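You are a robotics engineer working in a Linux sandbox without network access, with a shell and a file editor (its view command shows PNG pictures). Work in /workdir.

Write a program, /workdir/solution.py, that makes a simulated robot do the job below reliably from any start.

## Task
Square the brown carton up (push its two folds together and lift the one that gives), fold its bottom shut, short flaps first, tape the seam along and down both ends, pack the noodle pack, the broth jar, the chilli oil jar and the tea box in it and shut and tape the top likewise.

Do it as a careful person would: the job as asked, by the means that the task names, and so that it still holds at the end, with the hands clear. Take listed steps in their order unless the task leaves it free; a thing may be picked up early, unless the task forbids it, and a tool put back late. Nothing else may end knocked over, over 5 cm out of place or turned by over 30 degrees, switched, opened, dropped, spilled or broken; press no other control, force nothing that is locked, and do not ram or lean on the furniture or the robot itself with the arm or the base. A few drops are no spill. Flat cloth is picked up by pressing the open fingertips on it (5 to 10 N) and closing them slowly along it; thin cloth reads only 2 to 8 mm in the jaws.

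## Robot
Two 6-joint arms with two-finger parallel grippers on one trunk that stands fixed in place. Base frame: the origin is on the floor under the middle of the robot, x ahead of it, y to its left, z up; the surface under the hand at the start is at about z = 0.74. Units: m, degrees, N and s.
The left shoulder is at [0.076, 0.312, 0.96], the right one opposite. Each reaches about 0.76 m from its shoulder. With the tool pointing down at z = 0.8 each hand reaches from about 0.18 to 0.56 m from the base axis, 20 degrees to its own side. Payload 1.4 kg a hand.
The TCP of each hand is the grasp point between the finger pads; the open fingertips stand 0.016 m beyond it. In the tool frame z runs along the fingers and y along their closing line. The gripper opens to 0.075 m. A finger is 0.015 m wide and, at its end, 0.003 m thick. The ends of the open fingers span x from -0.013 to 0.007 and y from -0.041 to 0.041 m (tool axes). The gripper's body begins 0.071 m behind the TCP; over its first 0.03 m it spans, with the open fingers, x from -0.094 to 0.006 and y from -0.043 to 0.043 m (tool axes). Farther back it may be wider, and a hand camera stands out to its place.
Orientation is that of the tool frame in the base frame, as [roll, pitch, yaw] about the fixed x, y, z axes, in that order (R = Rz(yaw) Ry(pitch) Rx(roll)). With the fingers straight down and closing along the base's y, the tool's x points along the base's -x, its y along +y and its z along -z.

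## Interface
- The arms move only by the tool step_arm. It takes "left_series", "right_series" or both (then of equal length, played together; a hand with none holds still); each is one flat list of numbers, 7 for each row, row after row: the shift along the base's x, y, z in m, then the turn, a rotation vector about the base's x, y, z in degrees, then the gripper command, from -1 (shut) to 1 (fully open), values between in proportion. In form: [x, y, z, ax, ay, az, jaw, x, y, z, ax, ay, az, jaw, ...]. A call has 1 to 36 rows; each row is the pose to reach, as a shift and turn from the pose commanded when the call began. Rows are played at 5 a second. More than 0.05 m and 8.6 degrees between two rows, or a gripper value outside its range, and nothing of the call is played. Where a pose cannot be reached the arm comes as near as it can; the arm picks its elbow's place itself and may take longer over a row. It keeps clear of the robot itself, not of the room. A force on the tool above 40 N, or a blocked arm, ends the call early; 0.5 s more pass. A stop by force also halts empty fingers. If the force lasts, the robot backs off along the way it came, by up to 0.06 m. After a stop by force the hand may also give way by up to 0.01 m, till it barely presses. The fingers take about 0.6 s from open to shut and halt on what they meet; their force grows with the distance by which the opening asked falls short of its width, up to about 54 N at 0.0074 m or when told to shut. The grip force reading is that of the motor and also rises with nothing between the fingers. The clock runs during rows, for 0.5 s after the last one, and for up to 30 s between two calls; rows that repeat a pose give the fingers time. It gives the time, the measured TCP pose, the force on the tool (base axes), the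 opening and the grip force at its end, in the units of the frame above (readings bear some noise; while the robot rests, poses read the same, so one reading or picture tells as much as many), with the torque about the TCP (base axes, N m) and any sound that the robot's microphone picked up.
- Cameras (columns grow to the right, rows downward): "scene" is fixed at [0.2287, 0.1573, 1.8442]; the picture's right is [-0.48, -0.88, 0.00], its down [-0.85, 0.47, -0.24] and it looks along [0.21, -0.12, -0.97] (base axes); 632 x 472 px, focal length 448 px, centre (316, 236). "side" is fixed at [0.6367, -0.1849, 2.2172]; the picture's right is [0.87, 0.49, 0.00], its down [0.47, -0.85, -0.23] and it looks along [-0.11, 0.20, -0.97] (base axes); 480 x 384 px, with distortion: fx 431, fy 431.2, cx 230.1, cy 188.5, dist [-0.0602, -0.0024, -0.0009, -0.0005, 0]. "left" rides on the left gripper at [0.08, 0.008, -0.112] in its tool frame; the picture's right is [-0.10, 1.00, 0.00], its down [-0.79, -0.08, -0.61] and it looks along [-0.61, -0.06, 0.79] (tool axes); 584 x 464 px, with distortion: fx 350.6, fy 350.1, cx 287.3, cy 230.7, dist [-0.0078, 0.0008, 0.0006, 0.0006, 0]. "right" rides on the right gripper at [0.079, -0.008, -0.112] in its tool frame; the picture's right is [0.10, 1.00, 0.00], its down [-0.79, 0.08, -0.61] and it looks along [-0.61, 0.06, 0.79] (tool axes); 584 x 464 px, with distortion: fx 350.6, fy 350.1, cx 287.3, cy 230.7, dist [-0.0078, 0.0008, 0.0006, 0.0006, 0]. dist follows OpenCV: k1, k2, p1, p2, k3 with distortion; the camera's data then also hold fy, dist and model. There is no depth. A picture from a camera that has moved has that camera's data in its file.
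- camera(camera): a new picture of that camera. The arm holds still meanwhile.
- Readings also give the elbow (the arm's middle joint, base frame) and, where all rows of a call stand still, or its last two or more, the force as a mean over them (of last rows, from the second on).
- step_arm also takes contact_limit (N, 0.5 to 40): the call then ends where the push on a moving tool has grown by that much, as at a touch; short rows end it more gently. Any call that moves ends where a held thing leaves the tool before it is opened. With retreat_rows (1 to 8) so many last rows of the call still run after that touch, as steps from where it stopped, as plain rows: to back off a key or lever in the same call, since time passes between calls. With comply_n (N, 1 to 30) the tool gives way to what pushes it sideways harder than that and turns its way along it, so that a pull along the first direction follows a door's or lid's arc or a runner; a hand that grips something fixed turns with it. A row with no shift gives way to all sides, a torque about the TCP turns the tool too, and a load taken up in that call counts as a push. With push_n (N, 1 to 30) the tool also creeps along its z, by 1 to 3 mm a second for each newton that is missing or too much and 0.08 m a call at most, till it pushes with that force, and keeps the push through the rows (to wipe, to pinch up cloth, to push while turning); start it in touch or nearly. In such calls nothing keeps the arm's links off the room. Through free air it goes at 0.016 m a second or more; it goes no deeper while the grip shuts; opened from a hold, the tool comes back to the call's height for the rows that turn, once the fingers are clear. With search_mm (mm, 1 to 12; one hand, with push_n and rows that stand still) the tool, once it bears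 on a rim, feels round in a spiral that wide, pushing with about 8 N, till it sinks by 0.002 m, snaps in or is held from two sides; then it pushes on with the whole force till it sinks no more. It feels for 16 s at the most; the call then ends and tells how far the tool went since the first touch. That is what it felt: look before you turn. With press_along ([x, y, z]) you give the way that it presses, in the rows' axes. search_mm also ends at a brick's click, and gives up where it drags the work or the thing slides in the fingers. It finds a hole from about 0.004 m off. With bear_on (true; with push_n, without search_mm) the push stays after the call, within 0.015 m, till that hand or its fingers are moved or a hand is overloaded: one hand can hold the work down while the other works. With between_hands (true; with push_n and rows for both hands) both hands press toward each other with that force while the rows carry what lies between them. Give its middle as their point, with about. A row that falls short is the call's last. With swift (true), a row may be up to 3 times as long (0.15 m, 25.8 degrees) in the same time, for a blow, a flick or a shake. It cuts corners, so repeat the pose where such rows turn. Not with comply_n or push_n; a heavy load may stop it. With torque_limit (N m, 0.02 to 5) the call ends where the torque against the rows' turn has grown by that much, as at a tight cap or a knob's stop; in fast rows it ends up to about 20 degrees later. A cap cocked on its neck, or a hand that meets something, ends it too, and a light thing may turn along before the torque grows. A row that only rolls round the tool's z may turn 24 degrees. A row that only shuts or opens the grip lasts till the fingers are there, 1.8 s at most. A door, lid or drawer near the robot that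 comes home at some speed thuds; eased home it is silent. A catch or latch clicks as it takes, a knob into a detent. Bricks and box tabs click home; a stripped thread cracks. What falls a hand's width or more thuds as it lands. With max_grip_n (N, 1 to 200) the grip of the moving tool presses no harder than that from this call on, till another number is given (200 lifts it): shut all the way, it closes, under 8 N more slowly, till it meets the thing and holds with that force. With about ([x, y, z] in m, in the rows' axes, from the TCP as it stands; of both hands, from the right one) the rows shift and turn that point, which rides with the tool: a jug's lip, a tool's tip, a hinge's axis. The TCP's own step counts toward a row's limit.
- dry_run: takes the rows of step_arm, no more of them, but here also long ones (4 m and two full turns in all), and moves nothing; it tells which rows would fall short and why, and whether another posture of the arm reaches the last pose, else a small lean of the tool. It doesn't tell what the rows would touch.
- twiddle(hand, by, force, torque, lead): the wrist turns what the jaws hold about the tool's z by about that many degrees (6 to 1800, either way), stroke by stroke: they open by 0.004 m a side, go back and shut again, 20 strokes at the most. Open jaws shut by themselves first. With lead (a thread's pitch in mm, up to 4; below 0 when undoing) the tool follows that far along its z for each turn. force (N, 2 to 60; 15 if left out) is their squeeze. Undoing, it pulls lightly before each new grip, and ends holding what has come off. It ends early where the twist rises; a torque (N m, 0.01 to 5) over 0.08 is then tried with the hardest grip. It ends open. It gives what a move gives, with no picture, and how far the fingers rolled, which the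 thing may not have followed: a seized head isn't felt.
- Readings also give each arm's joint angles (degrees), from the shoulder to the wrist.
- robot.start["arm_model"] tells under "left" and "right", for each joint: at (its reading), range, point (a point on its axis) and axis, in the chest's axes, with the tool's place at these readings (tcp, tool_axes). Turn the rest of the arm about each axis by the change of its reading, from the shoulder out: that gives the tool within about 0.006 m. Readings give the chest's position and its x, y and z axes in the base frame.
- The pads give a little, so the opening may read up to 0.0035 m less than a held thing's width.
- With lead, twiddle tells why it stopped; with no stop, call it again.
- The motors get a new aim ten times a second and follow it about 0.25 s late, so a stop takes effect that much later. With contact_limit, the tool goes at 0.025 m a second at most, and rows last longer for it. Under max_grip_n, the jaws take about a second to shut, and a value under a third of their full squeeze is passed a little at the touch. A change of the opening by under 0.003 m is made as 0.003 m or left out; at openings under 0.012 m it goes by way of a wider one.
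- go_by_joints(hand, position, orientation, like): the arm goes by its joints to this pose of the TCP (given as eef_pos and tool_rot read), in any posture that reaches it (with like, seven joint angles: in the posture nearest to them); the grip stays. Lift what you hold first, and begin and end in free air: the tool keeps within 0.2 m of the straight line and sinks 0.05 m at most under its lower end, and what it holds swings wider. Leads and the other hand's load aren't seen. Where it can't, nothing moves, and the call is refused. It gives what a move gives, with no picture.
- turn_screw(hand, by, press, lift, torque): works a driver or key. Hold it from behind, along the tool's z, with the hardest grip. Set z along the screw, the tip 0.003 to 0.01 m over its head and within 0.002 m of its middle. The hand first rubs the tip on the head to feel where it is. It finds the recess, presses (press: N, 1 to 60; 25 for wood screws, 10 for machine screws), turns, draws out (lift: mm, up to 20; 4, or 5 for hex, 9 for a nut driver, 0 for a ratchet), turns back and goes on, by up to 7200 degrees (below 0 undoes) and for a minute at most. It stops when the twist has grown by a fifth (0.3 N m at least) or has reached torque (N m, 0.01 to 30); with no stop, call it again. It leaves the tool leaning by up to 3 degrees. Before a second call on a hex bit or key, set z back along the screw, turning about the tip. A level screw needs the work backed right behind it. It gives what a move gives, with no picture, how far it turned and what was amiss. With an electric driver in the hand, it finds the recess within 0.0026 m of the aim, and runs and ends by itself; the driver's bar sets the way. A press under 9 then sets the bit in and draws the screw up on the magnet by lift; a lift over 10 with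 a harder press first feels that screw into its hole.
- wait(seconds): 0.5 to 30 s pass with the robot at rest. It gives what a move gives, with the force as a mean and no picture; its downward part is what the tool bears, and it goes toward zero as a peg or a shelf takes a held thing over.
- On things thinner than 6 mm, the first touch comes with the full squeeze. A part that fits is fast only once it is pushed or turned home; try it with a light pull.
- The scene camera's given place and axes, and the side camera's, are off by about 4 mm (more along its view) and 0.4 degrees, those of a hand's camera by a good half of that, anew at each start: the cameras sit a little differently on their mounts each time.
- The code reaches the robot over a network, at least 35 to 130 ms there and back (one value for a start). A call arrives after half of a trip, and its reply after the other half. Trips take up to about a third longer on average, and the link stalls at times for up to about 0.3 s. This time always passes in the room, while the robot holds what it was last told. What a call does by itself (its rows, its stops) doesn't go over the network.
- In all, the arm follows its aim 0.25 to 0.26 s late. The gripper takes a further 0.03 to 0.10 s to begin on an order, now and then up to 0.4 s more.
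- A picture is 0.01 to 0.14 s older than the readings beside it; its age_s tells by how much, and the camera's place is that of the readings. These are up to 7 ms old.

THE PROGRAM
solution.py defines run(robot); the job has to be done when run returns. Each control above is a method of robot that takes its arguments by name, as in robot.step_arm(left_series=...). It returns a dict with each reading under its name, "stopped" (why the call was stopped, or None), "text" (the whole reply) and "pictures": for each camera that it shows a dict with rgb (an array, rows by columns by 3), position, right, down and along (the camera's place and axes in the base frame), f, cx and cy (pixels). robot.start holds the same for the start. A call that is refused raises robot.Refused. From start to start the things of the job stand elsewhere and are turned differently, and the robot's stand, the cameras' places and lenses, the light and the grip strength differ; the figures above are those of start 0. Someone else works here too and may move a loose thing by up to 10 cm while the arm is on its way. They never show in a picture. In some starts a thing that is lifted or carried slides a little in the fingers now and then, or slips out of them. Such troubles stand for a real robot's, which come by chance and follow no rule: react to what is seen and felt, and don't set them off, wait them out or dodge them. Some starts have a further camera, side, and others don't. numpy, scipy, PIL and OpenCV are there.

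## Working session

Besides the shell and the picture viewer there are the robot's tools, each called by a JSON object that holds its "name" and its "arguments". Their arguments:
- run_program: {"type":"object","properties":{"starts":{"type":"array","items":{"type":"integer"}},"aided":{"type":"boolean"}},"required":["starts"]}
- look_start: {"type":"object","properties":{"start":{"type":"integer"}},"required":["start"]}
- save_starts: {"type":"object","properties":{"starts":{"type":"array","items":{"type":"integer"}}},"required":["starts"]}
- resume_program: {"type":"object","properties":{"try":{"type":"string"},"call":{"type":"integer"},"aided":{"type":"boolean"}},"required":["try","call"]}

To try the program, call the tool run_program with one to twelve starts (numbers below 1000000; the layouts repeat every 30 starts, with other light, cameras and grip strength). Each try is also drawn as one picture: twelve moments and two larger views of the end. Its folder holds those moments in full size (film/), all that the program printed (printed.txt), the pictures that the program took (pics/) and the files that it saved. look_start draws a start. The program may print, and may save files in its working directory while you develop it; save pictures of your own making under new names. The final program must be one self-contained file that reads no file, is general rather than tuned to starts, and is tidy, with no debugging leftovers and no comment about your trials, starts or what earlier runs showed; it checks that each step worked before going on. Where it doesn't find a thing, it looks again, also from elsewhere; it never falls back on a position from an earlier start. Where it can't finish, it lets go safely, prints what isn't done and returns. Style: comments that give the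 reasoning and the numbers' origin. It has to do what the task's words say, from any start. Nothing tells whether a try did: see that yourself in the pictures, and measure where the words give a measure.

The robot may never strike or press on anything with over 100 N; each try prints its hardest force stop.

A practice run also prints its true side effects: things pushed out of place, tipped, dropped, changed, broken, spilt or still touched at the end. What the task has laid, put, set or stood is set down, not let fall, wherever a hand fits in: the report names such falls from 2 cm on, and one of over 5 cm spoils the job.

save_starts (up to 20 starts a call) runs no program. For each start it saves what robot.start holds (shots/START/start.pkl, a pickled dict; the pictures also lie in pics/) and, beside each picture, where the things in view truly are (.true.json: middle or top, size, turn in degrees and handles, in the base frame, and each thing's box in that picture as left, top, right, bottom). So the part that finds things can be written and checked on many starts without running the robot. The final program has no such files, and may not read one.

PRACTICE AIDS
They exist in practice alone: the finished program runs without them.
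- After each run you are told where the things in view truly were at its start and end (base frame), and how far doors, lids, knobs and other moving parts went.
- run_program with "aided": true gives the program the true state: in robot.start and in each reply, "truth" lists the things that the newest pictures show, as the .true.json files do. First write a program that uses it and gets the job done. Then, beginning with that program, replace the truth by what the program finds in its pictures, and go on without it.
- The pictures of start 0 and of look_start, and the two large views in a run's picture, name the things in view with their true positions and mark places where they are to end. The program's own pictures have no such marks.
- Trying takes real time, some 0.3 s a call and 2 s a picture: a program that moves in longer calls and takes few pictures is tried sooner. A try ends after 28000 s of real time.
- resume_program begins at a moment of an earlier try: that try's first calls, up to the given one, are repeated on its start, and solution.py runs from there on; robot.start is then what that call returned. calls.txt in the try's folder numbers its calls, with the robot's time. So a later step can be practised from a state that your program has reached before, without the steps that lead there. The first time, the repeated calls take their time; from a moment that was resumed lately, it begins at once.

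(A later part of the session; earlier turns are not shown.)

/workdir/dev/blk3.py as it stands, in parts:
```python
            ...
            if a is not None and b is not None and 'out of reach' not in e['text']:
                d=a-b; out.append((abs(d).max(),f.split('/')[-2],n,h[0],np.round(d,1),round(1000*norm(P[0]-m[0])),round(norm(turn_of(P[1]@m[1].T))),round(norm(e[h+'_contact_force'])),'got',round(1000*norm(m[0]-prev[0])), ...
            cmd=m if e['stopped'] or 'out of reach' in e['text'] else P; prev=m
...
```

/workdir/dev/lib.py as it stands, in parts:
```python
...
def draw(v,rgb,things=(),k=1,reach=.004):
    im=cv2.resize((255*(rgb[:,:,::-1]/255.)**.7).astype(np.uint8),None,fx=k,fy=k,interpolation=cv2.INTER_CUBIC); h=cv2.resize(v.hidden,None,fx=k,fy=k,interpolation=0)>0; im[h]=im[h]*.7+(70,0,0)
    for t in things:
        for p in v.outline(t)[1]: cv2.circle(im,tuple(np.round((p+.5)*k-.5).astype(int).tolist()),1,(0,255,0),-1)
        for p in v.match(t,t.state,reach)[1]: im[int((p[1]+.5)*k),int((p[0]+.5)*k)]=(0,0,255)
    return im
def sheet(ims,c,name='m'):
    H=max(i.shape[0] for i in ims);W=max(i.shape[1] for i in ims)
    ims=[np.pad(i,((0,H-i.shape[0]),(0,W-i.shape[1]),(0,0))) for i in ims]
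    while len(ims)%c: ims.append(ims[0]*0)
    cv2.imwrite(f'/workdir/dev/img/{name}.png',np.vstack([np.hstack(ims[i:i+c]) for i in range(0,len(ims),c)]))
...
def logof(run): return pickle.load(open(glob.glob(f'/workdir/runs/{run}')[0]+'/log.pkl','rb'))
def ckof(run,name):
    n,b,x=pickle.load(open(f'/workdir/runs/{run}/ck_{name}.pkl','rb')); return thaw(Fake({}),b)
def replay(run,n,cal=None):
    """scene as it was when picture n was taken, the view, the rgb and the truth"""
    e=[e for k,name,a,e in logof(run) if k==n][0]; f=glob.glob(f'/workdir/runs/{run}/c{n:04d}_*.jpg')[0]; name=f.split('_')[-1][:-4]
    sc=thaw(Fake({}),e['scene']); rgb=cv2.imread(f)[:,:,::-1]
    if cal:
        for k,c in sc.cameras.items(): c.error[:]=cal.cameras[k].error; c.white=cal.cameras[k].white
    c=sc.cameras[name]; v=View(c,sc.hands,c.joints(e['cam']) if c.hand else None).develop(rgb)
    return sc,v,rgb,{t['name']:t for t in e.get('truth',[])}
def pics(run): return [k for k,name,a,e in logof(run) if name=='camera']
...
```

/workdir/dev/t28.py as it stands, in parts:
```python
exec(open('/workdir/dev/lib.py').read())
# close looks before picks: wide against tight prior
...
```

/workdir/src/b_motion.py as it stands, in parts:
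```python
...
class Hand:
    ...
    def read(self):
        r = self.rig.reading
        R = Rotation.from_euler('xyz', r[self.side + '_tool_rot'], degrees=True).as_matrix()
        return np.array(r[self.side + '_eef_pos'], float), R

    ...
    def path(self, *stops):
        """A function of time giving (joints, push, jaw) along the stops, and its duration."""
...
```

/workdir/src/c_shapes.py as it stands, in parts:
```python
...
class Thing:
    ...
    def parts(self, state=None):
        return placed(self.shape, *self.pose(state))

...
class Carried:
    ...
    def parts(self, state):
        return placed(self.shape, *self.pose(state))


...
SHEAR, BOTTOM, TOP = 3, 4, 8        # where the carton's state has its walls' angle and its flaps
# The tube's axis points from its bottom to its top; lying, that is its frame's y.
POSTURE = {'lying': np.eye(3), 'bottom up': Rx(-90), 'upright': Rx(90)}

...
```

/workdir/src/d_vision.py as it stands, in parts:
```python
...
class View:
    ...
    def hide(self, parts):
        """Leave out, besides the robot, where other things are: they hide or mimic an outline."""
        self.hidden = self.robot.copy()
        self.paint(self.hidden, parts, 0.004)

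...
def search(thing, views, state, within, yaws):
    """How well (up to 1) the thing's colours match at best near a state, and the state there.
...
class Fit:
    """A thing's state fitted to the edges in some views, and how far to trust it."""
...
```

```bash
cd /workdir && tail -40 runs/097_start176/notes.txt | cut -c1-240; sed -n 640,660p runs/097_start176/calls.txt | cut -c1-200
```

```text
(548) upright [360, 2, -64, 90, 90, 90, 90, 90, 4, 60, 0, 64] shear 92 in [0.358, -0.001, 0.748] -62.0 bb=90 fb=90 ft=90 lb=90 lt=90 rt=105
glimpse (555) upright [361, 3, -64, 90, 90, 90, 90, 90, 90, 90, 0, 90] shear 92 in [0.359, -0.002, 0.748] -62.0 bb=90 fb=90 ft=90 lt=90 rt=90
[2.  1.  0.8] [8.9 4.5 9.6]  92 in [0.359, -0.002, 0.748] -62.0 bb=90 bt=21 fb=90 ft=90 lt=90 rt=90
[ 2.4 -0.  -1.9] [ 0.4 11.1  9.4]  92 in [0.359, -0.002, 0.748] -62.0 bb=90 bt=33 fb=90 ft=90 lt=90 rt=90
[ 2.9 -1.9 -2.8] [-2.1 12.7  7.5]  92 in [0.359, -0.002, 0.748] -62.0 bb=90 bt=43 fb=90 ft=90 lt=90 rt=90
[ 2.5 -3.4 -2.9] [-0.1  7.6  4.4]  92 in [0.359, -0.002, 0.748] -62.0 bb=90 bt=55 fb=90 ft=90 lt=90 rt=90
[ 2.1 -3.5 -3.6] [1.5 1.4 2.4]  92 in [0.359, -0.002, 0.748] -62.0 bb=90 bt=67 fb=90 ft=90 lt=90 rt=90
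[ 1.4 -3.  -4.4] [ 2.9 -2.2  1.2]  92 in [0.359, -0.002, 0.748] -62.0 bb=90 bt=80 fb=90 ft=90 lt=90 rt=90
[ 0.  -3.2 -3.7] [ 2.7 -1.9 -0.4]  92 in [0.359, -0.002, 0.748] -62.0 bb=90 bt=89 fb=90 ft=90 lt=90 rt=90
20:1.9 34:2.9 45:3.3 57:2.9 69:3.5 82:4.3 90:3.8
(567) upright [361, 3, -64, 90, 90, 90, 90, 90, 90, 90, 90, 90] shear 92 in [0.359, -0.002, 0.748] -62.0 bb=90 bt=90 fb=90 ft=90 lt=90 rt=90
(570) upright [361, 4, -64, 90, 90, 90, 90, 90, 56, 86, 49, 88] shear 92 bb=90 bt=52 fb=90 ft=53 lt=89 rb=90 rt=89 sup 0.97 n232 d[0.7 0.8 0.3 0. ]
== tlongs call 570 t=1086 cpu=53
(572) upright [361, 4, -64, 90, 90, 90, 90, 90, 56, 86, 49, 88] shear 92 bb=90 bt=52 fb=90 ft=53 lt=89 rb=90 rt=89 sup 0.96 n231 d[0.7 0.8 0.3 0. ]
(579) upright [481, -36, -30, 90, 90, 90, 90, 90, 56, 86, 49, 88] shear 92 in [0.484, -0.04, 0.748] -29.0 bb=90 bt=52 fb=90 ft=53 lt=89 rb=90 rt=89 sup 0.74 n229 d[0.7 0.4 0.1 0. ]
gauge [-0.505  0.316 -1.188  0.     0.     0.   ] 0.85 17 [1.53  1.46  1.813 0.    0.    0.   ]
(595) upright [480, -36, -30, 90, 90, 90, 90, 90, 56, 86, 49, 88] shear 92 bb=90 bt=52 fb=90 ft=53 lt=89 rb=90 rt=89 sup 0.91 n224 d[1.3 1.3 0.3 0. ]
gauge [ 1.681  0.093 -0.293  0.     0.     0.   ] 0.89 32 [0.862 1.21  0.979 0.    0.    0.   ]
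(603) upright [480, -36, -30, 90, 90, 90, 90, 90, 56, 86, 49, 88] shear 92 bb=90 bt=52 fb=90 ft=53 lt=89 rb=90 rt=89 sup 0.92 n229 d[1.3 1.3 0.3 0. ]
gauge [-0.669  0.384 -0.967  0.     0.     0.   ] 0.89 33 [0.871 1.215 0.994 0.    0.    0.   ]
gauge [ 0.     0.     0.     2.871  3.905 -6.161] 0.33 38 [0.    0.    0.    1.378 1.224 1.541]
gun e(s,l,z) [ 2  4 -1] roller 1 handle [0 0 0] tilt 90 aside 0.0
(615) astride |l [ 0.441 -0.015  0.835] e[-5  1 -2] F[  0.9  -0.3 -12.6]
(615) upright [480, -36, -30, 90, 90, 90, 90, 90, 56, 86, 49, 88] shear 92 bt=90 fb=90 ft=90 lt=90 rb=90 rt=90
-123,-2,-37 F4.7,1.8 R R SNAP gun e(s,l,z) [-3  1 -1] roller -2 handle [ 0  0 -1] tilt 89  92 bt=90 fb=90 ft=90 lt=90 rb=90 rt=90
-122,-3,-10 F4.9,2.5 R gun e(s,l,z) [-3  0 -2] roller -4 handle [ 0  1 -1] tilt 89  92 bt=90 fb=90 ft=90 lt=90 rb=90 rt=90
-63,0,18 F0.5,-6.7 R R gun e(s,l,z) [0 2 1] roller 2 handle [ 1  0 -1] tilt 91  92 bt=90 fb=90 ft=90 lt=90 rb=90 rt=90
99,2,20 F0.1,0.1 R R R R gun e(s,l,z) [-3  1 -2] roller 3 handle [ 1  0 -1] tilt 90  92 bt=90 fb=90 ft=90 lt=90 rb=90 rt=90
137,3,22 F0.3,0.3 gun e(s,l,z) [-3  0 -2] roller 3 handle [ 0  0 -1] tilt 90  92 bt=90 fb=90 ft=90 lt=90 rb=90 rt=90
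137,-2,-7 F-0.2,0.0 gun e(s,l,z) [-3  1 -2] roller 1 handle [ 0 -1  0] tilt 90  92 bt=90 fb=90 ft=90 lt=90 rb=90 rt=90
124,-6,-8 F-5.1,0.0 R gun e(s,l,z) [ 1  1 -3] roller -3 handle [ 0 -2  1] tilt 90  92 bt=90 fb=90 ft=90 lt=90 rb=90 rt=90
124,-2,-39 F-5.8,-0.7 R gun e(s,l,z) [ 1  1 -2] roller 1 handle [ 0 -1  1] tilt 90  92 bt=90 fb=90 ft=90 lt=90 rb=90 rt=90
122,2,-36 F-4.7,-0.3 R R SNAP gun e(s,l,z) [ 2  1 -2] roller 5 handle [ 0 -1  1] tilt 92  92 bt=90 fb=90 ft=90 lt=90 rb=90 rt=90
cut True
(635) upright [481, -36, -30, 90, 90, 90, 90, 90, 90, 90, 90, 90] shear 92 bt=90 fb=90 ft=90 lt=90 rt=90 sup 0.92 n232 d[1.3 1.3 0.3 0. ]
sight side 1.0
taped True 1.0 (636) upright [481, -36, -30, 90, 90, 90, 90, 90, 90, 90, 90, 90] shear 92 bt=90 fb=90 ft=90 lt=90 rt=90
== ttaped call 636 t=1216 cpu=60
gauge [ 2.312  2.335 -4.083  0.     0.     0.   ] 0.86 50 [1.704 1.179 1.263 0.    0.    0.   ]
== back call 660 t=1256 cpu=64
640 1223.7 s camera
641 1225.0 s step_arm
642 1228.6 s step_arm
643 1228.7 s camera
644 1228.8 s camera
645 1228.9 s camera
646 1235.6 s step_arm
647 1236.8 s step_arm
648 1236.9 s camera
649 1239.0 s step_arm
650 1241.2 s step_arm
651 1241.3 s camera
652 1242.5 s step_arm
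653 1247.2 s step_arm
654 1248.4 s step_arm
655 1250.2 s step_arm
656 1252.3 s step_arm
657 1254.0 s step_arm
658 1256.4 s step_arm
659 1256.5 s camera
660 1256.6 s camera
```

```bash
cd /workdir && sed -n 225,356p src/d_vision.py && sed -n 180,250p src/c_shapes.py; for d in runs/095_start* runs/097_start*; do grep -E '^\([0-9]+\) far' $d/notes.txt | head -1 | cut -c1-60; done
```

```text
def blobs(thing, views, count):
    """The places on the table that show a patch of the thing's colours of about its size."""
    grid = cells(*WORKSPACE)
    wanted = [NAMES.index(c) for c in thing.colours if c and c != 'black']
    own, seen = 0, 0
    for view in views:
        names, free = view.laid(grid, TABLE + thing.height / 2)
        own, seen = own + np.isin(names, wanted) * free, seen + free
    share, size = np.float32(own / np.maximum(seen, 1)), thing.size[0] / 4 / CELL
    patch = cv2.GaussianBlur(share, (0, 0), size) - cv2.GaussianBlur(share, (0, 0), 2.5 * size)
    for _ in range(count):
        k = np.unravel_index(patch.argmax(), patch.shape)
        if patch[k] < 0.02:
            return
        yield grid[k]
        patch[np.linalg.norm(grid - grid[k], axis=2) < thing.size[0] / 2 + 0.02] = 0


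def stencils(view, thing, state, height):
    """The thing as a view sees it, cast on a level plane: a mask for each colour, and a rim."""
    parts = thing.parts(state)
    cast = [(p - view.eye) * (height - view.eye[2]) / np.minimum(p[:, 2:] - view.eye[2], -0.02) for p in parts]
    cast = [(view.eye[:2] + c[:, :2] - state[:2] / 1000) / CELL for c in cast]
    half = min(int(max(abs(c).max() for c in cast)) + 6, 110)
    painted = np.zeros((2 * half + 1,) * 2, np.uint8)
    for k in np.argsort([p[:, 2].max() for p in parts]):
        hull = cv2.convexHull(np.round((cast[k][:, ::-1] + half) * 16).astype(np.int32))
        colour = thing.colours[k]
        cv2.fillConvexPoly(painted, hull, NAMES.index(colour) if colour else 99, shift=4)
    whole = np.uint8(painted > 0)
    rim = cv2.dilate(whole, np.ones((11, 11))) - cv2.dilate(whole, np.ones((5, 5)))
    return {int(n): np.float32(painted == n) for n in np.unique(painted) if 0 < n < 99}, np.float32(rim)


def search(thing, views, state, within, yaws):
    """How well (up to 1) the thing's colours match at best near a state, and the state there.

    Each view is laid on the level plane through the thing's middle, where a shift of the thing is
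    a shift of its image. Its colours count for it inside its outline, and around it all but the
    bare table counts against it.
    """
    centre, _ = thing.pose(state)
    span = within + thing.size[0] + 0.03
    grid = cells(*[(c - span, c + span) for c in centre[:2]])
    near = np.linalg.norm(grid - centre[:2], axis=2) <= within
    maps = [view.laid(grid, centre[2]) for view in views]

    def summed(image, mask):
        return cv2.filter2D(np.float32(image), -1, mask, borderType=cv2.BORDER_CONSTANT)
    best = (-1.0, state)
    for yaw in yaws:
        trial = np.r_[state[:2], yaw, state[3:]]
        score, seen = 0, 0
        for view, (names, free) in zip(views, maps):
            masks, rim = stencils(view, thing, trial, centre[2])
            area = sum(m.sum() for m in masks.values()) + 1e-6
            for n, mask in masks.items():
                worth = np.where(names == n, 1, np.where(names == 0, -1, 0.3 * np.isin(names, list(masks))))
                score = score + summed(worth * free, mask) / area
                seen = seen + summed(free, mask) / area
            score = score - summed(~np.isin(names, BARE) * free, rim) / (rim.sum() + 1e-6)
        score = np.where(near, score / np.maximum(seen, 0.7), -1)
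        k = np.unravel_index(score.argmax(), score.shape)
        if score[k] > best[0]:
            best = (float(score[k]), np.r_[1000 * grid[k], trial[2:]])
    return best


def robust_fit(blocks, x, rounds=3):
    """Least squares with x held toward 0; all is in units of its spread, and outliers fade out.

    Each block is a function giving misses, with the indices of x that they depend on.
    """
    for _ in range(rounds):
        information, gradient = np.eye(len(x)), x.copy()
        for misses, used in blocks:
            r = misses(x)
            J = np.column_stack([(misses(x + 1e-3 * step) - r) / 1e-3 for step in np.eye(len(x))[used]])
            # Neighbouring outline points err alike, so four of them count as one.
            weight = 0.25 / (1 + r ** 2)
            information[np.ix_(used, used)] += J.T @ (weight[:, None] * J)
            gradient[used] += J.T @ (weight * r)
        covariance = np.linalg.inv(information)
        x = x - covariance @ gradient
    return x, covariance


class Fit:
    """A thing's state fitted to the edges in some views, and how far to trust it."""

    def __init__(self, thing, views, state, spread, sag=0.003, reaches=(0.016, 0.008, 0.004, 0.003)):
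        free, eyes, views = np.flatnonzero(spread), [v.eye for v in views], [copy.copy(v) for v in views]
        # What calibration leaves shifts a whole picture: 2 pixels on a hand, half of one if fixed.
        # A hand may also be lower than it seems, which from a low angle looks like a greater distance.
        drift = np.array([(2, 2, sag) if v.camera.hand else (0.5, 0.5, 0) for v in views])
        x = np.zeros(len(free) + drift.size)

        def changed(x):
            new = state.copy()
            new[free] += x[:len(free)] * spread[free]
            return new

        def drifts(x):
            return x[len(free):].reshape(-1, 3) * drift

        def misses(x):
            corners = np.vstack(thing.parts(changed(x)))
            return np.concatenate([v.misses(m, corners, (eye - d[2] * Z, v.axes)) + m[0][:, 3:5] @ d[:2]
                                   for v, eye, m, d in zip(views, eyes, matches, drifts(x))]) / noise
        for reach in reaches:
            for v, eye, d in zip(views, eyes, drifts(x)):
                v.eye = eye - d[2] * Z
            matches = [v.match(thing, changed(x), reach) for v in views]
            noise = np.concatenate([np.full(len(m[0]), max(0.7, reach * v.scale(thing.pose(state)[0]) / 5))
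                                    for v, m in zip(views, matches)])
            x, covariance = robust_fit([(misses, np.arange(len(x)))], x)
        self.state, self.matches, self.sag = changed(x), matches, drifts(x)[0, 2]
        self.doubt = np.zeros(len(state))
        self.doubt[free] = np.sqrt(np.diag(covariance))[:len(free)] * spread[free]
        self.count = int((abs(misses(x)) < 2).sum())
        self.support = self.count / max(1, sum(m[2] for m in matches))
        self.seen = max(v.outline(thing, self.state)[2] for v in views)

    @property
    def good(self):
        """Half of the outline in view lies on edges, and that fixes the place to a few mm."""
        return self.support > 0.5 and self.count >= 15 and self.doubt[:2].max() < 4 and self.doubt[2] < 6


def calibrate(carton, views):
    """Fit the arms' and cameras' errors so that all views agree on the flat carton.


class Carton(Thing):
    """Four walls with a flap at each end, going round long, short, long, short.

    After place and heading its state holds the angle between the walls (0 is flat, 90 square)
    and the flaps' angles (0 is in line with the wall, 90 shut). Its place is the tube's middle.
    """

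    def __init__(self):
        super().__init__('carton', [], (LONG, SHORT, 0), 360, 0.8)
        self.colours = ['card'] * 12
        self.posture = 'lying'
        self.state = np.r_[450, 0, -90, 2, np.zeros(8)]
        self.spread = np.r_[40, 40, 20, np.zeros(9)]

    def local(self, state):
        up = vec(cosd(state[SHEAR]), 0, sind(state[SHEAR]))
        inward = vec(-up[2], 0, up[0])
        walls = [(-SHORT / 2 * up - CARD / 2 * Z, X, Z), (LONG / 2 * X - CARD / 2 * inward, up, inward),
                 (SHORT / 2 * up + CARD / 2 * Z, X, -Z), (-LONG / 2 * X + CARD / 2 * inward, up, -inward)]
        parts = []
        for i, (middle, along, inside) in enumerate(walls):
            length, hinge = (LONG, SHORT)[i % 2], HINGE[i % 2]
            parts.append(slab(middle, length * along, 2 * hinge * Y, CARD * inside))
            for end, angle in ((-Y, state[BOTTOM + i]), (Y, state[TOP + i])):
                out = end * cosd(angle) + inside * sind(angle)
                parts.append(slab(middle + hinge * end + FLAP / 2 * out, (length - 0.006) * along,
                                  FLAP * out, CARD * cross(along, out)))
        return np.array(parts)

    def pose(self, state=None):
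        state = self.state if state is None else state
        R = Rz(state[2]) @ POSTURE[self.posture]
        return vec(state[0] / 1000, state[1] / 1000, TABLE - (self.local(state) @ R[2]).min()), R

    def parts(self, state=None):
        state = self.state if state is None else state
        parts = self.local(state) @ (Rz(state[2]) @ POSTURE[self.posture]).T
        return list(parts + vec(state[0] / 1000, state[1] / 1000, TABLE - parts[..., 2].min()))

    @property
    def height(self):
        return 2 * (self.centre[2] - TABLE)


(525) far 49 |l [0.379 0.041 0.872] e[ 1 -5  2] F[-5.4  0.9 
(537) far 48 |l [0.377 0.041 0.871] e[ 1 -4  2] F[-6.4 -0.6 
(535) far 57 |l [0.371 0.038 0.867] e[-8 -2 -3] F[-5.2 -0.  
(545) far 48 |l [0.383 0.035 0.871] e[ 0 -4  2] F[-5.   2.6 
(547) far 54 |l [0.377 0.04  0.868] e[-3 -3 -1] F[-6.4  0.3 
(585) far 48 |l [0.38  0.037 0.872] e[ 1 -4  3] F[-4.6  1.9 
(524) far 55 |l [0.369 0.045 0.868] e[-9  0 -1] F[-5.9 -0.1 
(527) far 51 |l [0.378 0.041 0.87 ] e[-6 -2 -4] F[-8.2 -0.5 
(518) far 48 |l [0.375 0.042 0.872] e[-1 -5  3] F[-5.4  2.7 
(561) far 52 |l [0.377 0.039 0.867] e[-1 -3 -2] F[-7.   1.5 
(563) far 51 |l [0.374 0.042 0.871] e[-4 -3  2] F[-6.5  1.  
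(519) far 52 |l [0.371 0.041 0.872] e[-3 -5  2] F[-3.9  3.  
(669) far 51 |l [0.377 0.04  0.87 ] e[-3 -4  0] F[-6.5  2.1 
(597) far 52 |l [0.371 0.043 0.87 ] e[-2 -4  1] F[-6.4  1.3 
(555) far 51 |l [0.369 0.045 0.873] e[-6 -4  3] F[-5.4  0.9 
(513) far 51 |l [0.376 0.042 0.87 ] e[ 0 -4  0] F[-6.6  2.6 
(543) far 53 |l [0.374 0.041 0.868] e[-2 -3 -1] F[-6.2 -0.2 
(522) far 47 |l [0.378 0.038 0.872] e[ 1 -4  3] F[-5.2  1.1 
(620) far 46 |l [0.377 0.038 0.873] e[ 1 -6  4] F[-5.8  0.6 
(548) far 50 |l [0.378 0.043 0.869] e[-1 -2  0] F[-6.1  3.1 
(522) far 47 |l [0.38  0.039 0.871] e[ 1 -4  2] F[-7.2  1.3 
(604) far 47 |l [0.381 0.043 0.872] e[ 3 -5  2] F[-5.1  0.6 
(612) far 47 |l [0.376 0.048 0.872] e[ 0 -5  2] F[-5.6  4.1 
(585) far 53 |l [0.376 0.04  0.869] e[-6 -1 -4] F[-8.  -0.7 
```

```bash
cd /workdir && cat dev/lib.py | head -90; ls dev; cat src/dev.py | head -80
```

```text
import glob,pickle,json,sys,time
for _f in sorted(glob.glob('/workdir/src/[a-z]_*.py')): exec(compile(open(_f).read(),_f,'exec'))
np.set_printoptions(precision=3, suppress=True, linewidth=200)
class Fake:
    def __init__(s,start): s.start=start
def shot(s):
    d=pickle.load(open(f'/workdir/shots/{s}/start.pkl','rb')); T={}
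    for f in glob.glob(f'/workdir/shots/{s}/pics/*.true.json'):
        for t in json.load(open(f))['things']: T[t['name']]=t
    return d,T
def draw(v,rgb,things=(),k=1,reach=.004):
    im=cv2.resize((255*(rgb[:,:,::-1]/255.)**.7).astype(np.uint8),None,fx=k,fy=k,interpolation=cv2.INTER_CUBIC); h=cv2.resize(v.hidden,None,fx=k,fy=k,interpolation=0)>0; im[h]=im[h]*.7+(70,0,0)
    for t in things:
        for p in v.outline(t)[1]: cv2.circle(im,tuple(np.round((p+.5)*k-.5).astype(int).tolist()),1,(0,255,0),-1)
        for p in v.match(t,t.state,reach)[1]: im[int((p[1]+.5)*k),int((p[0]+.5)*k)]=(0,0,255)
    return im
def sheet(ims,c,name='m'):
    H=max(i.shape[0] for i in ims);W=max(i.shape[1] for i in ims)
    ims=[np.pad(i,((0,H-i.shape[0]),(0,W-i.shape[1]),(0,0))) for i in ims]
    while len(ims)%c: ims.append(ims[0]*0)
    cv2.imwrite(f'/workdir/dev/img/{name}.png',np.vstack([np.hstack(ims[i:i+c]) for i in range(0,len(ims),c)]))
_d=open('/workdir/src/dev.py').read(); exec(_d[_d.index('def freeze'):_d.index('def checkpoint')])
def logof(run): return pickle.load(open(glob.glob(f'/workdir/runs/{run}')[0]+'/log.pkl','rb'))
def ckof(run,name):
    n,b,x=pickle.load(open(f'/workdir/runs/{run}/ck_{name}.pkl','rb')); return thaw(Fake({}),b)
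def replay(run,n,cal=None):
    """scene as it was when picture n was taken, the view, the rgb and the truth"""
    e=[e for k,name,a,e in logof(run) if k==n][0]; f=glob.glob(f'/workdir/runs/{run}/c{n:04d}_*.jpg')[0]; name=f.split('_')[-1][:-4]
    sc=thaw(Fake({}),e['scene']); rgb=cv2.imread(f)[:,:,::-1]
    if cal:
        for k,c in sc.cameras.items(): c.error[:]=cal.cameras[k].error; c.white=cal.cameras[k].white
    c=sc.cameras[name]; v=View(c,sc.hands,c.joints(e['cam']) if c.hand else None).develop(rgb)
    return sc,v,rgb,{t['name']:t for t in e.get('truth',[])}
def pics(run): return [k for k,name,a,e in logof(run) if name=='camera']
def crop(v,im,t,r,K,size=230):
    r=int(v.scale(t.centre)*r); c=v.pixels(t.centre).astype(int)
    return cv2.resize(np.pad(im,((r*K,r*K),(r*K,r*K),(0,0)))[c[1]*K:(c[1]+2*r)*K,c[0]*K:(c[0]+2*r)*K],(size,size),interpolation=cv2.INTER_AREA)
blk.py
blk2.py
blk3.py
col.py
ed.py
fitload.py
fl
g.py
gunslip.py
gunview.py
idf.py
idk.py
img
kin.py
lag.py
lay.py
lay2.py
lg
lg.py
lib.py
m.py
mc.py
mont.py
nt
pk.py
rch.py
reach_clasp.py
reach_clasp2.py
reach_roll.py
reach_tape.py
reach_tape2.py
reach_tape3.py
reach_tape4.py
rest.py
sim.py
strad.py
strad2.py
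strad3.py
stub.py
sum.py
sum.txt
t1.py
t10.py
t11.py
t12.py
t13.py
t14.py
t15.py
t16.py
t17.py
t18.py
t19.py
t2.py
t20.py
t21.py
t22.py
t23.py
t24.py
t25.py
t26.py
t27.py
t28.py
t3.py
t4.py
t5.py
t6.py
t7.py
t8.py
t9.py
tbar.py
th.py
tp
tp.py
v
ws.py
z.py

# ---- development only
import pickle, sys, os, time, io
np.set_printoptions(precision=3, suppress=True, linewidth=200)
QUIET=['out of reach','leant']
class Spy:
    """Logs every call; counts calls so that checkpoints can be resumed."""
    def __init__(s, robot, n0=0):
        s._r = robot; s.start = robot.start; s.Refused = robot.Refused; s.n = n0; s.log = []; s.truth = robot.start.get('truth', []); s.clock = 0; s.rd=robot.start; s.known={}
    def __getattr__(s, name):
        f = getattr(s._r, name)
        def call(**k):
            r = f(**k); s.n += 1; s.truth = r.get('truth', []); s.clock = r.get('clock', s.clock)
            if r['stopped']: (note if 'held thing left' in r['stopped'] else print)(f'  ({s.n}) STOP', r['stopped'][:110])
            if 'thud' in r['text']: print(f'  ({s.n}) thud')
            for line in r['text'].split('\n'):
                if any(w in line for w in QUIET): print(f'  ({s.n})', line.replace('approached as far as the arm can','')[:170])
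            e = {a: b for a, b in r.items() if a not in ('pictures',)}
            if name == 'camera':
                p = r['pictures'][k['camera']]
                cv2.imwrite(f"c{s.n:04d}_{k['camera']}.jpg", p['rgb'][:, :, ::-1], [1, 97, cv2.IMWRITE_JPEG_SAMPLING_FACTOR, 0x111111])
                e['cam'] = {a: b for a, b in p.items() if a != 'rgb'}; e['scene']=freeze(SCENE[0])
            s.known.update({t['name']:t for t in s.truth})
            s.log.append((s.n, name, k, e))
            return r
        return call
    def dump(s):
        pickle.dump(s.log, open('log.pkl', 'wb'))
SCENE=[None]; STEP=[0]
def freeze(sc):
    T=[sc.carton,sc.gun]+sc.goods
    return pickle.dumps(dict(hands={h.side:{k:(v if k!='held' else v and v.name) for k,v in h.__dict__.items() if k!='rig'} for h in sc.hands},
        cams={n:{k:v for k,v in c.__dict__.items() if k!='hand'} for n,c in sc.cameras.items()},
        things={t.name:{k:v for k,v in t.__dict__.items() if k not in('shape','colours','dots','size','weight','period','spread')} for t in T}, known=[t.name for t in sc.known],
        reading={k:v for k,v in sc.rig.reading.items() if k not in('pictures','truth','text','arm_model')}, extra={k:v for k,v in sc.__dict__.items() if k=='sides'}))
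def thaw(spy,b):
    d=pickle.loads(b); spy.start={**d['reading'],**spy.start,'pictures':{}}; sc=Scene(spy); T={t.name:t for t in [sc.carton,sc.gun]+sc.goods}
    for h in sc.hands: h.__dict__.update(d['hands'][h.side]); h.held=T.get(h.held)
    for n,c in d['cams'].items():
        k=Camera.__new__(Camera); k.__dict__.update(c); k.hand=getattr(sc.rig,n,None); sc.cameras[n]=k
        if k.hand: k.error=k.hand.error
    sc.fixed=[c for c in sc.cameras.values() if not c.hand]
    for n,t in d['things'].items(): T[n].__dict__.update(t)
    sc.known=[T[n] for n in d['known']]; sc.__dict__.update(d['extra'])
    if not d['extra'] and sc.gun.state is not None: sc.sides[0]=min(-.55,np.vstack(placed(sc.gun.shape,*(sc.gun.taken[0] if sc.gun.taken else sc.gun.pose())))[:,1].min()-.07)
    return sc
def checkpoint(name, extra=None):
    sc=SCENE[0]; pickle.dump((sc.rig.robot.n, freeze(sc), STEP[0]), open(f'ck_{name}.pkl', 'wb'))
    note(f'== {name} call {sc.rig.robot.n} t={sc.rig.robot.clock:.0f} cpu={time.process_time():.0f}')
def begin(robot):
    ck=None
    if 'RESUME' in globals():
        key=lambda r:np.r_[r['left_eef_pos'],r['right_eef_pos']]; C=[pickle.loads(bytes.fromhex(x)) for x in RESUME]
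        ck=min(C,key=lambda c:norm(key(pickle.loads(c[1])['reading'])-key(robot.start))) if 'left_eef_pos' in robot.start else C[0]
    spy = Spy(robot, ck[0] if ck else 0)
    SCENE[0]=thaw(spy,ck[1]) if ck else Scene(spy)
    return SCENE[0], (ck[2] if ck else None)
def truth(cam=None):
    r=SCENE[0].rig.robot
    if cam: r.camera(camera=cam)
    return {t['name'].replace('brown carton ', ''): t for t in r.truth}
def nshow(*a): show(*a,print=note)
def show(tag, *hands, print=print):
    sc=SCENE[0]; o = f'({sc.rig.robot.n}) {tag}'
    for h in hands or sc.hands:
        o += f" |{h.side[0]} {np.round(h.at, 3)} e{np.round((h.at - h.aim) * 1000).astype(int)} F{np.round(h.force, 1)}"
        if h.width > 0.001 and h.jaw < opening(h.width) - 0.03: o += f' w{h.width}'
    print(o)
def flaps():
    t=truth(); return ' '.join(f"{''.join(w[0] for w in k.split())}={v['now']:.0f}" for k,v in sorted(t.items()) if 'now' in v and abs(v['now'])>2.5)
def errors(*things):
    sc=SCENE[0]; K=sc.rig.robot.known; o=''
    for t in things or sc.known:
        tr=K.get({'tape gun':'red tape gun','carton':'brown carton inside'}.get(t.name,t.name))
        if not tr: o+=f' {t.name[:3]} ?'; continue
        c=np.array(tr.get('centre',tr.get('top')))
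        if t is sc.carton and t.posture=='lying': u=Rz(tr['yaw'])@X; c=c+.039*cross(Z,u)+.07*cosd(t.state[SHEAR])*u
        o+=f" {t.name[:3]} {np.round(t.state[:2]-1000*c[:2]).astype(int)}"+(f"{wrap(t.yaw-tr['yaw'],t.period):.0f}" if t.period else '')
    return o
SLACK=[]
```

```bash
cd /workdir && cat > dev/hyp.py <<'E'
exec(open('/workdir/dev/lib.py').read())
import re,os
for d in sys.argv[1:]:
    run=os.path.basename(d); txt=open(d+'/notes.txt').read(); P=pics(run)
    for ck in ('longs','tlongs'):
        m=re.search(rf'== {ck} call (\d+)',txt)
        if not m and ck=='longs': continue
        n=int(m.group(1)) if m else 627
        ns=[k for k in P if n-2<k<=n]
        R=[replay(run,k) for k in ns]; sc=ckof(run,ck) if m else R[-1][0]; c=sc.carton; views=[r[1] for r in R]
        for v in views: v.hide(sc.parts(c))
        first=BOTTOM if c.posture=='bottom up' else TOP
        spread=c.spread.copy(); spread[first:first+4]=12
        o=[]
        for a,b in itertools.product((10,50),repeat=2):
            s=c.state.copy(); s[first]=a; s[first+2]=b
            if not m: s[:3]=370,2,5; s[first+1]=s[first+3]=88
            f=Fit(c,views,s,spread); o.append(f'{f.state[first]:.0f},{f.state[first+2]:.0f}:{f.support:.2f}/{f.count}')
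        print(run[4:],ck,len(ns),*o)
E
python3 dev/hyp.py runs/097_start* 2>&1 | tail -30
```

```text
start172 longs 2 10,12:0.63/236 10,55:0.61/224 56,12:0.67/237 51,55:0.65/224
start172 tlongs 2 16,22:0.91/311 16,44:0.92/316 55,21:0.91/313 53,43:0.92/313
start173 longs 2 17,25:0.68/318 19,57:0.76/345 58,25:0.74/335 58,57:0.83/356
start173 tlongs 2 10,13:0.82/259 10,59:0.83/260 54,13:0.94/334 54,59:0.94/337
start174 longs 2 10,10:0.55/109 10,73:0.71/147 39,10:0.63/121 46,72:0.81/160
start174 tlongs 2 18,12:0.63/179 18,54:0.64/182 54,12:0.76/216 54,53:0.77/218
start175 longs 2 37,12:0.73/300 37,55:0.79/319 56,12:0.79/329 55,55:0.85/340
start175 tlongs 2 10,20:0.91/258 10,47:0.96/264 50,20:0.92/258 50,47:0.96/264
start176 longs 2 14,9:0.60/219 12,63:0.63/231 57,9:0.69/265 59,64:0.68/259
start176 tlongs 2 10,20:0.94/224 10,49:0.97/234 58,18:0.94/228 55,49:0.98/235
start177 longs 2 10,10:0.58/128 10,62:0.79/172 60,10:0.67/140 61,62:0.87/180
start177 tlongs 2 24,10:0.92/270 24,50:0.92/270 54,10:0.95/310 54,50:0.95/310
start178 longs 2 21,10:0.64/238 21,60:0.70/255 53,10:0.75/258 53,59:0.81/270
start178 tlongs 2 13,8:0.79/229 14,55:0.86/273 49,8:0.85/240 49,55:0.92/282
start179 longs 2 17,18:0.64/133 17,61:0.90/208 46,18:0.66/136 45,61:0.94/211
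start179 tlongs 2 17,42:0.81/217 16,50:0.84/221 54,40:0.87/231 53,49:0.88/235
start180 longs 2 24,18:0.63/208 24,60:0.75/230 58,18:0.74/247 58,61:0.87/266
start180 tlongs 2 19,10:0.87/277 20,59:0.96/339 46,10:0.87/286 46,59:0.96/345
start205 longs 2 10,12:0.59/136 10,62:0.81/215 54,13:0.68/152 54,62:0.91/231
start205 tlongs 2 21,1:0.89/239 21,52:0.74/193 72,1:0.66/183 72,50:0.50/136
start208 longs 2 10,38:0.65/179 10,58:0.76/205 57,37:0.78/193 57,57:0.87/215
start208 tlongs 2 16,22:0.87/223 16,48:0.86/220 55,22:0.87/219 55,48:0.87/218
start211 longs 2 11,10:0.62/201 11,55:0.79/240 55,10:0.69/215 56,55:0.87/261
start211 tlongs 2 10,17:0.63/188 10,52:0.81/243 56,-1:0.68/202 54,52:0.94/289
```

```bash
cd /workdir && cat runs/097_start205/printed.txt | tail -8 | cut -c1-200; tail -5 runs/097_start205/calls.txt; grep -n "does not reach" -B32 -A22 src/b_motion.py | sed -n 1,175p
```

```text
survey:45 clear:90 square:135 stood:143 shorts:171 longs:218 taped:303 upright:377 packed:560 tshorts:577 t=1154 cpu=71
(627) Stuck('the right arm does not reach [0.333 0.024 0.872]') fold_longs:2464 push_near:2393 go:410 sample:347 _joints:2871 joints:315
slack 281r:-90 627l:-90 627r:-51
623 1150.8 s step_arm
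624 1152.8 s step_arm
625 1154.2 s step_arm
626 1154.2 s camera
627 1154.4 s camera
87-        return self.rig.reading[self.side + '_width']
88-
89-    @property
90-    def holds(self):
91-        """Whether the jaws, told to shut, are kept apart by something."""
92-        return self.width > 0.012
93-
94-    @property
95-    def give(self):
96-        """How far the working point gives way to a force, as a matrix in m/N."""
97-        J = jacobian(self.side, self.measured, self.point)
98-        return J / SPRING @ J.T
99-
100-    @property
101-    def force(self):
102-        """What the working point pushes with, from how far it lags behind its command."""
103-        q = self.measured
104-        bend = np.radians(ik(self.side, *self.cmd) - q - self.lead - self.droop(q))
105-        return np.linalg.solve(self.give, jacobian(self.side, q, self.point) @ bend)
106-
107-    def joints(self, p, R):
108-        """Joint angles that bring the working point to p; at the edge of reach the tool leans."""
109-        q = self.solve(p - R @ self.point, R)
110-        if q is not None and (LIMITS[0] <= q).all() and (q <= LIMITS[1]).all() and q[2] > BENT:
111-            return q
112-
113-        def miss(q):
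114-            there, axes = self.pose(q)
115-            return np.r_[5000 * (there + axes @ self.point - p), turn_of(axes @ R.T), max(0, BENT - q[2]) / 2]
116-        first = np.clip(self.q if q is None else q, LIMITS[0] + 0.1, LIMITS[1] - 0.1)
117-        fit = least_squares(miss, first, bounds=LIMITS, xtol=1e-5)
118-        if norm(fit.fun) > 40:
119:            raise Stuck(f'the {self.side} arm does not reach {np.round(p, 3)}')
120-        return fit.x
121-
122-    def path(self, *stops):
123-        """A function of time giving (joints, push, jaw) along the stops, and its duration."""
124-        legs, q, p, R, push, jaw = [], self.q, self.aim, self.R, self.push, self.jaw
125-        for s in stops:
126-            if s.q is None:
127-                p1, R1 = p if s.p is None else s.p, R if s.R is None else s.R
128-                swing = None
129-            else:
130-                p1, R1 = self.pose(s.q)
131-                p1 = p1 + R1 @ self.point
132-                swing = (self.joints(p, R) if q is None else q, s.q)
133-            push1 = push if s.push is None else np.asarray(s.push, float)
134-            jaw = jaw if s.jaw is None else s.jaw
135-            rv = turn_of(R1 @ R.T)
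136-            time = s.time or max(0.2, norm(p1 - p) / s.speed, norm(rv) / s.spin,
137-                                 norm(push1 - push) / 15)
138-            legs.append((time, p, p1, R, rv, push, push1, jaw, swing))
139-            q, p, R, push = s.q, p1, R1, push1
140-
141-        def sample(t):
```

```bash
cd /workdir && sed -n '/^class Room/,/^def /p' src/e_plan.py; sed -n '/^def put_back/,/^def /p' src/*.py; dev/lg 097_start176 644 653 right | cut -c1-220
```

```text
class Room:
    """What one arm has to keep clear of."""

    # From things and from the other arm; and from the table enough to pass over a packet or a
    # jar, in case someone has moved one.
    MARGIN = vec(0.02, 0.05, 0.085)

    def __init__(self, hand, parts, other, sides, back):
        # Beyond the things stands the leaflet, leaning back, and there may be walls at the sides.
        bounds = [np.vstack([block((back, 1.5), (-1, 1), (TABLE,)), block((back + 0.12, 1.5), (-1, 1), (1.04,))]),
                  block((-1, 2), (-2, sides[0]), (0, 2)), block((-1, 2), (sides[1], 2), (0, 2))]
        self.hand, self.solids = hand, STAND + [Solid(p) for p in bounds + parts]
        self.margin = np.r_[np.full(len(self.solids), self.MARGIN[0]), self.MARGIN[1],
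                            0.03 if hand.held else self.MARGIN[2]]                  # a load goes low
        self.other = None if other is None else body(other, other.q, other.width)

    def all_gaps(self, q, width):
        """Clearances from each solid, from the other arm and from the table, up to 0.1 m."""
        points, radii = body(self.hand, q, width)
        low, high = points.min(0) - 0.1, points.max(0) + 0.1
        things = [s.gap(points, radii) if (s.low < high).all() and (s.high > low).all() else 0.1 for s in self.solids]
        arm = 0.1
        if self.other and abs(np.median(self.other[0][:, 1]) - np.median(points[:, 1])) < 0.6:
            arm = (cdist(points[::2], self.other[0][::2]) - radii[::2, None] - self.other[1][::2]).min()
        return np.minimum(np.r_[things, arm, (points[:, 2] - radii).min() - TABLE], 0.1)

    def gaps(self, q, width):
        """Clearances from the nearest solid, from the other arm and from the table."""
        gaps = self.all_gaps(q, width)
        return np.r_[gaps[:-2].min(), gaps[-2:]]

    def route(self, start, goal, width):
        """The shortest clear route by way of poses near the straight one, else by scattered ones, or None."""
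        hand, ends = self.hand, [(q, self.all_gaps(q, width)) for q in (start, goal)]

        @functools.cache
        def clear(a, b, care):
            """Whether a swing keeps a share of the margins; near the ends, as much as these have."""
            steps = np.linspace(a, b, int(stride(vec(*a), vec(*b)) / 0.025) + 2)[:0:-1]
            for q in (q for first in range(4) for q in steps[first::4]):
                need = np.minimum.reduce([care * self.margin] + [gaps + 0.1 * care * stride(q, end) for end, gaps in ends])
                if (self.all_gaps(q, width) < need - 0.004).any():
                    return False
            return True

        def ways_out(q):
            p, R = hand.pose(q)
            side = hand.sign * Y
            shifts = [0.06 * Z, 0.13 * Z, 0.22 * Z, -0.07 * R[:, 2], 0.1 * (Z - R[:, 2]), 0.08 * (Z + side),
                      0.08 * (Z - side), 0.1 * Z - 0.18 * side, 0.08 * (Z - X), 0.16 * Z + 0.1 * (side - X)]
            found = [hand.solve(p + shift, R) for shift in shifts]
            # Where the tool cannot keep its direction, the shoulder alone lifts it.
            found += [q - vec(0, 15, 0, 0, 0, 0), q - vec(0, 25, 10, 0, 0, 0)]
            return [[]] + [[w] for w in found if slack(w) > 3 and w[2] > BENT - 6]

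        def shortest(middles, care):
            routes = [[start] + a + b + c + [goal] for a, b, c in itertools.product(outs, middles, ins)]
            routes.sort(key=lambda r: sum(stride(a, b) + 0.03 for a, b in zip(r, r[1:])))
            return next((r[1:] for r in routes if all(clear(tuple(a), tuple(b), care) for a, b in zip(r, r[1:]))), None)

        def scattered():
            tried = (start + goal) / 2 + np.random.default_rng(0).normal(size=(600, 6)) * (20 + abs(goal - start) / 4)
            return [[q] for q in tried
                    if slack(q) > 3 and q[2] > BENT and (self.all_gaps(q, width) > self.margin).all()][:60]
        outs, near, ins = ways_out(start), ways_out((start + goal) / 2) + [[resting(hand)]], ways_out(goal)
        return shortest(near, 1) or shortest(near, 0.5) or shortest(scattered(), 0.5)


def stride(a, b):
def put_back(scene):
    """Lay the gun where it was first taken from."""
    gun, right = scene.gun, scene.right
    home = p, R = gun.taken[0]
    back = beyond(gun, home)
    # At the edge of reach, a little off will do.
    goals = [(p + shift * unit(level(mount('right') - p)), Rz(yaw) @ R) for shift in (0, 0.012, 0.024) for yaw in (0, -8, 8)]

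    def at_home():
        return norm(gun.centre - p) < 0.035 and abs(wrap(gun.yaw - heading(R[:, 0]))) < 18

    def step():
        if at_home():
            scene.locate(gun, free=[right])
            if at_home():
                return True
        if not fits(scene, gun, home):
            bring(scene, FOLD_AT + 0.04 * Y, 90)
            scene.rest(scene.left)
        room = scene.room(right, gun, back=back)
        wanted = [grasp for grasp in grasps(gun) if easiest(room, goals, grasp)[0]]
        plan = plan_move(scene, right, gun, goals, back) or wanted and plan_staging(scene, right, gun, wanted, p[:2], ())
        if not plan:
            raise scene.out_of_reach('the place of the tape gun')
        carry_out(scene, right, gun, plan)
        scene.rest(right)
        return False
    retrying(scene, right, gun, step)


# ---------------------------------------------------------------- packing

# Each thing's place along and across the seam (m), its heading from the seam's, and by how many
# degrees the hand leans it toward the robot. The hands then pass walls and neighbours by 6 mm.
SLOTS = {'noodle pack': (0.016, 0.033, 180, 19), 'broth jar': (-0.077, 0, 0, 0),
         'chilli oil jar': (-0.021, -0.037, -90, 0), 'tea box': (0.039, -0.032, -90, 0)}
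FLOOR = TABLE + 0.01                # two layers of card that lie loosely


def slot(carton, thing, leant=True):
644 side
645 right
646 step 17 [ 351 -307  822] tilt 10 [ -4  16 124  44  99 104] F [ 1 -1  3] w52 
647 step 3 [ 351 -306  822] tilt 10 [ -4  16 124  45  99 105] F [-6 -1  1] w52 
648 right
649 step 6 [ 346 -317  778] tilt 10 [ -6  22 128  33 100 100] F [ 1  0 -2] w52 stopped in row 6 (right hand): the force
650 step 7 [ 344 -317  778] tilt 10 [ -7  22 128  34 100 100] F [0 0 0] w22 
651 right
652 step 3 [ 345 -320  802] tilt 10 [ -7  18 126  40 100 100] F [ 1  1 -8] w22 
653 step 20 [ 538 -393  816] tilt 10 [-10  57  57  57  87 -20] F [-10   3  -3] w22 
```

```bash
cd /workdir && python3 - <<'E'
exec(open('/workdir/dev/lib.py').read())
L=logof('097_start176')
for k,name,a,e in L:
    if k==649: print(e['text'][:900]); print(np.array(a['right_series']).reshape(-1,7)); print({x:y for x,y in a.items() if 'series' not in x})
ims=[]
for n in (645,648,651):
    sc,v,rgb,T=replay('097_start176',n); ims.append(draw(v,rgb,[sc.gun])); print(n,sc.gun.state,T.get('red tape gun'))
sheet(ims,3)
E
sed -n '/^def pick/,/^def [a-z_]*(.*never/p' src/g_handle.py | head -90
```

```text
clock: 1239.0
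left_eef_pos: [0.2976, 0.3886, 1.0279]
left_tool_rot: [179.9, 10.0, -159.8]
left_contact_force: [-0.3, 0.1, 0.4]
left_ft_torque: [0.0, 0.01, -0.01]
left_width: 0.0
left_grasp_force: 25.0
left_joint angles: [-20.4, -2.6, 0.0, 95.3, 77.4, 90.1, -0.2]
left_elbow: [0.0669, 0.303, 1.2237]
right_eef_pos: [0.3457, -0.3172, 0.7775]
right_tool_rot: [-178.4, 10.0, 73.5]
right_contact_force: [0.9, 0.1, -1.5]
right_ft_torque: [0.03, -0.03, -0.01]
right_width: 0.0518
right_grasp_force: 0.1
right_joint angles: [-6.5, 21.8, 0.0, 128.3, 33.2, 99.5, 100.4]
right_elbow: [0.1771, -0.3131, 1.2051]
right joints allow a turn about the tool's z of: [10.0, -230.0]
chest position: [0.0, 0.0001, 0.96]
chest axes: [[1.0, 0.0, 0.0], [0.0, 1.0, 0.0], [0.0, 0.0, 1.0]]
stops so far: 1, the hardest at 40 N
stopped in row 6 (right hand): the force on the tool passed its limit at 40 N (the readings are from
[[-0.009 -0.009 -0.017  0.267  0.461  2.809  0.387]
 [-0.01  -0.012 -0.032  0.289  0.458  2.921  0.387]
 [-0.011 -0.014 -0.042  0.301  0.456  2.921  0.387]
 [-0.012 -0.015 -0.049  0.31   0.455  2.921  0.387]
 [-0.012 -0.016 -0.057  0.319  0.453  2.921  0.387]
 [-0.012 -0.016 -0.057  0.319  0.453  2.921  0.387]]
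{}
645 [ 351.837 -361.874 -110.745] {'name': 'red tape gun', 'centre': [0.349, -0.366, 0.769], 'size': [0.307, 0.125, 0.058], 'yaw': -111.0, 'tilt': 0, 'foot_top_z': [0.74, 0.798], 'handles': [[0.367, -0.272, 0.769]]}
648 [ 349.774 -364.739  248.972] {'name': 'red tape gun', 'centre': [0.349, -0.366, 0.769], 'size': [0.307, 0.125, 0.058], 'yaw': -111.0, 'tilt': 0, 'foot_top_z': [0.74, 0.798], 'handles': [[0.367, -0.272, 0.769]]}
651 [ 349.61  -368.962  251.217] {'name': 'red tape gun', 'centre': [0.349, -0.366, 0.769], 'size': [0.307, 0.125, 0.058], 'yaw': -110.0, 'tilt': 0, 'foot_top_z': [0.74, 0.798], 'handles': [[0.365, -0.273, 0.769]]}
def pick(scene, hand, thing, pose, grasp):
    """Take a thing and lift it; False if it has to be planned anew, because it was not there."""
    hand.point = TCP
    p, R = compose(pose, grasp.pose)
    scene.reach({hand: (p - 0.05 * R[:, 2], R)}, jaw=opening(0.075 if thing.size[1] < 0.06 else grasp.open),
                back=beyond(thing))
    # A last look from close by tells where it is against the fingers, and whether it was moved.
    before, yaw = thing.centre, thing.yaw
    fit = scene.follow(thing, [scene.shoot(scene.cameras[hand.side], thing)], thing.spread)
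    if fit.good:
        if thing is scene.gun and fit.doubt[:2].max() > 2:
            # Only the handle's parallel edges show, and they do not tell where along it the hand is.
            axis = thing.pose()[1][:2, 0]
            slide = (fit.state - thing.state)[:2] @ axis
            fit.state[:2] -= (abs(slide) < 30) * (slide - np.clip(slide, -4, 4)) * axis
        thing.state = fit.state
    elif norm(thing.missed - before) > 0.01:        # else it has been found here again since
        thing.missed = before
        scene.locate(thing)
    turned = wrap(thing.yaw - yaw, thing.sweep) if thing.sweep else 0
    if norm(thing.centre - before) > 0.015 or abs(turned) > 10:
        return False
    pose = pose[0] + thing.centre - before + fit.good * 0.8 * fit.sag * Z, Rz(turned) @ pose[1]
    p, R = compose(pose, grasp.pose)
    hand.go(To(p - 0.04 * R[:, 2], R, jaw=opening(grasp.open)), To(p - 0.02 * R[:, 2], speed=0.08), To(p, speed=0.04))
    if norm(hand.at - hand.aim) < 0.018:            # else a finger has landed on it
        scene.rig.settle(hand)
        # The gun needs the hardest grip against its overhang; packets and jars need little.
        hand.go(To(jaw=-1, time=1.0), rest=0.4, max_grip_n=200 if thing is scene.gun else 12)
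    if hand.jaw > -1 or not grasp.width - 0.012 < hand.width < grasp.width + 0.005:
        hand.go(To(jaw=opening(grasp.open), time=0.8), To(p - 0.05 * R[:, 2]))
        return False
    # Shutting centres the thing between the jaws.
    centre = compose(inverse(hand.tcp), pose)[0]
    nominal = inverse(grasp.pose)
    thing.grip = vec(centre[0], nominal[0][1], centre[2]), nominal[1]
    hand.held, thing.taken = thing, thing.taken + [pose]
    thing.gauged = scene.gauge(hand) if thing is scene.gun else None
    hand.load = thing.weight, compose(thing.grip, (GUN_WEIGHT if thing is scene.gun else TCP, np.eye(3)))[0]
    hand.go(To(p + 0.03 * Z, speed=0.06))
    if not hand.holds:
        raise Slipped
    return True


def forget_load(hand):
    if hand.held:
        hand.held.grip = None
    hand.held, hand.load = None, (0.0, TCP)


def release(hand, pose, width):
    """Set down what the hand holds, just below it, and open the jaws to a width."""
    thing, (p, R) = hand.held, compose(pose, inverse(hand.held.grip))
    hand.go(To(p + 0.006 * Z, R, speed=0.06), To(p, push=-1.5 * Z, speed=0.03), rest=0.4)
    if not hand.holds:
        raise Slipped
    thing.lay(UPRIGHT if pose[1][2, 2] > 0.5 else TOPPLED)
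    thing.put(pose[0], heading(pose[1][:, 0 if thing.upright else 2]))
    forget_load(hand)
    hand.go(To(hand.at, push=0 * Z, time=0.4), To(jaw=opening(width), time=0.6), rest=0.4)


def put_down(scene, hand, pose, grasp):
    hand.point = TCP
    p, R = compose(pose, inverse(hand.held.grip))
    scene.reach({hand: (p + 0.03 * Z, R)}, back=max(beyond(hand.held), beyond(hand.held, pose)))
    release(hand, pose, grasp.open)
    hand.go(To(p - 0.05 * R[:, 2] + 0.01 * Z, speed=0.1))


def put_aside(scene, hand, near, best=()):
    """Set what a hand holds down: at a best pose, out of the way near a point, or where there is room."""
    thing = hand.held
    room, grasp = scene.room(hand, thing), Grasp(*inverse(thing.grip), hand.width)

    def spots():
        for poses, area in ((best, work_area(scene)), (thing.taken[-1:], ())):
            yield from (pose for pose in poses if fits(scene, thing, pose))
            yield from sorted(places(scene, thing, hand.sign, area), key=lambda pose: norm(pose[0][:2] - near))
    found = (pose for spot in spots() for merit, pose in [easiest(room, alike(thing, spot), grasp)] if merit > 8)
    put_down(scene, hand, next(found, thing.taken[-1]), grasp)


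def retrying(scene, hand, thing, step):
    """Repeat a step with a thing until it says that it is done; find the thing anew after a mishap."""
    for _ in range(8):
        try:
            if step():
                return
```

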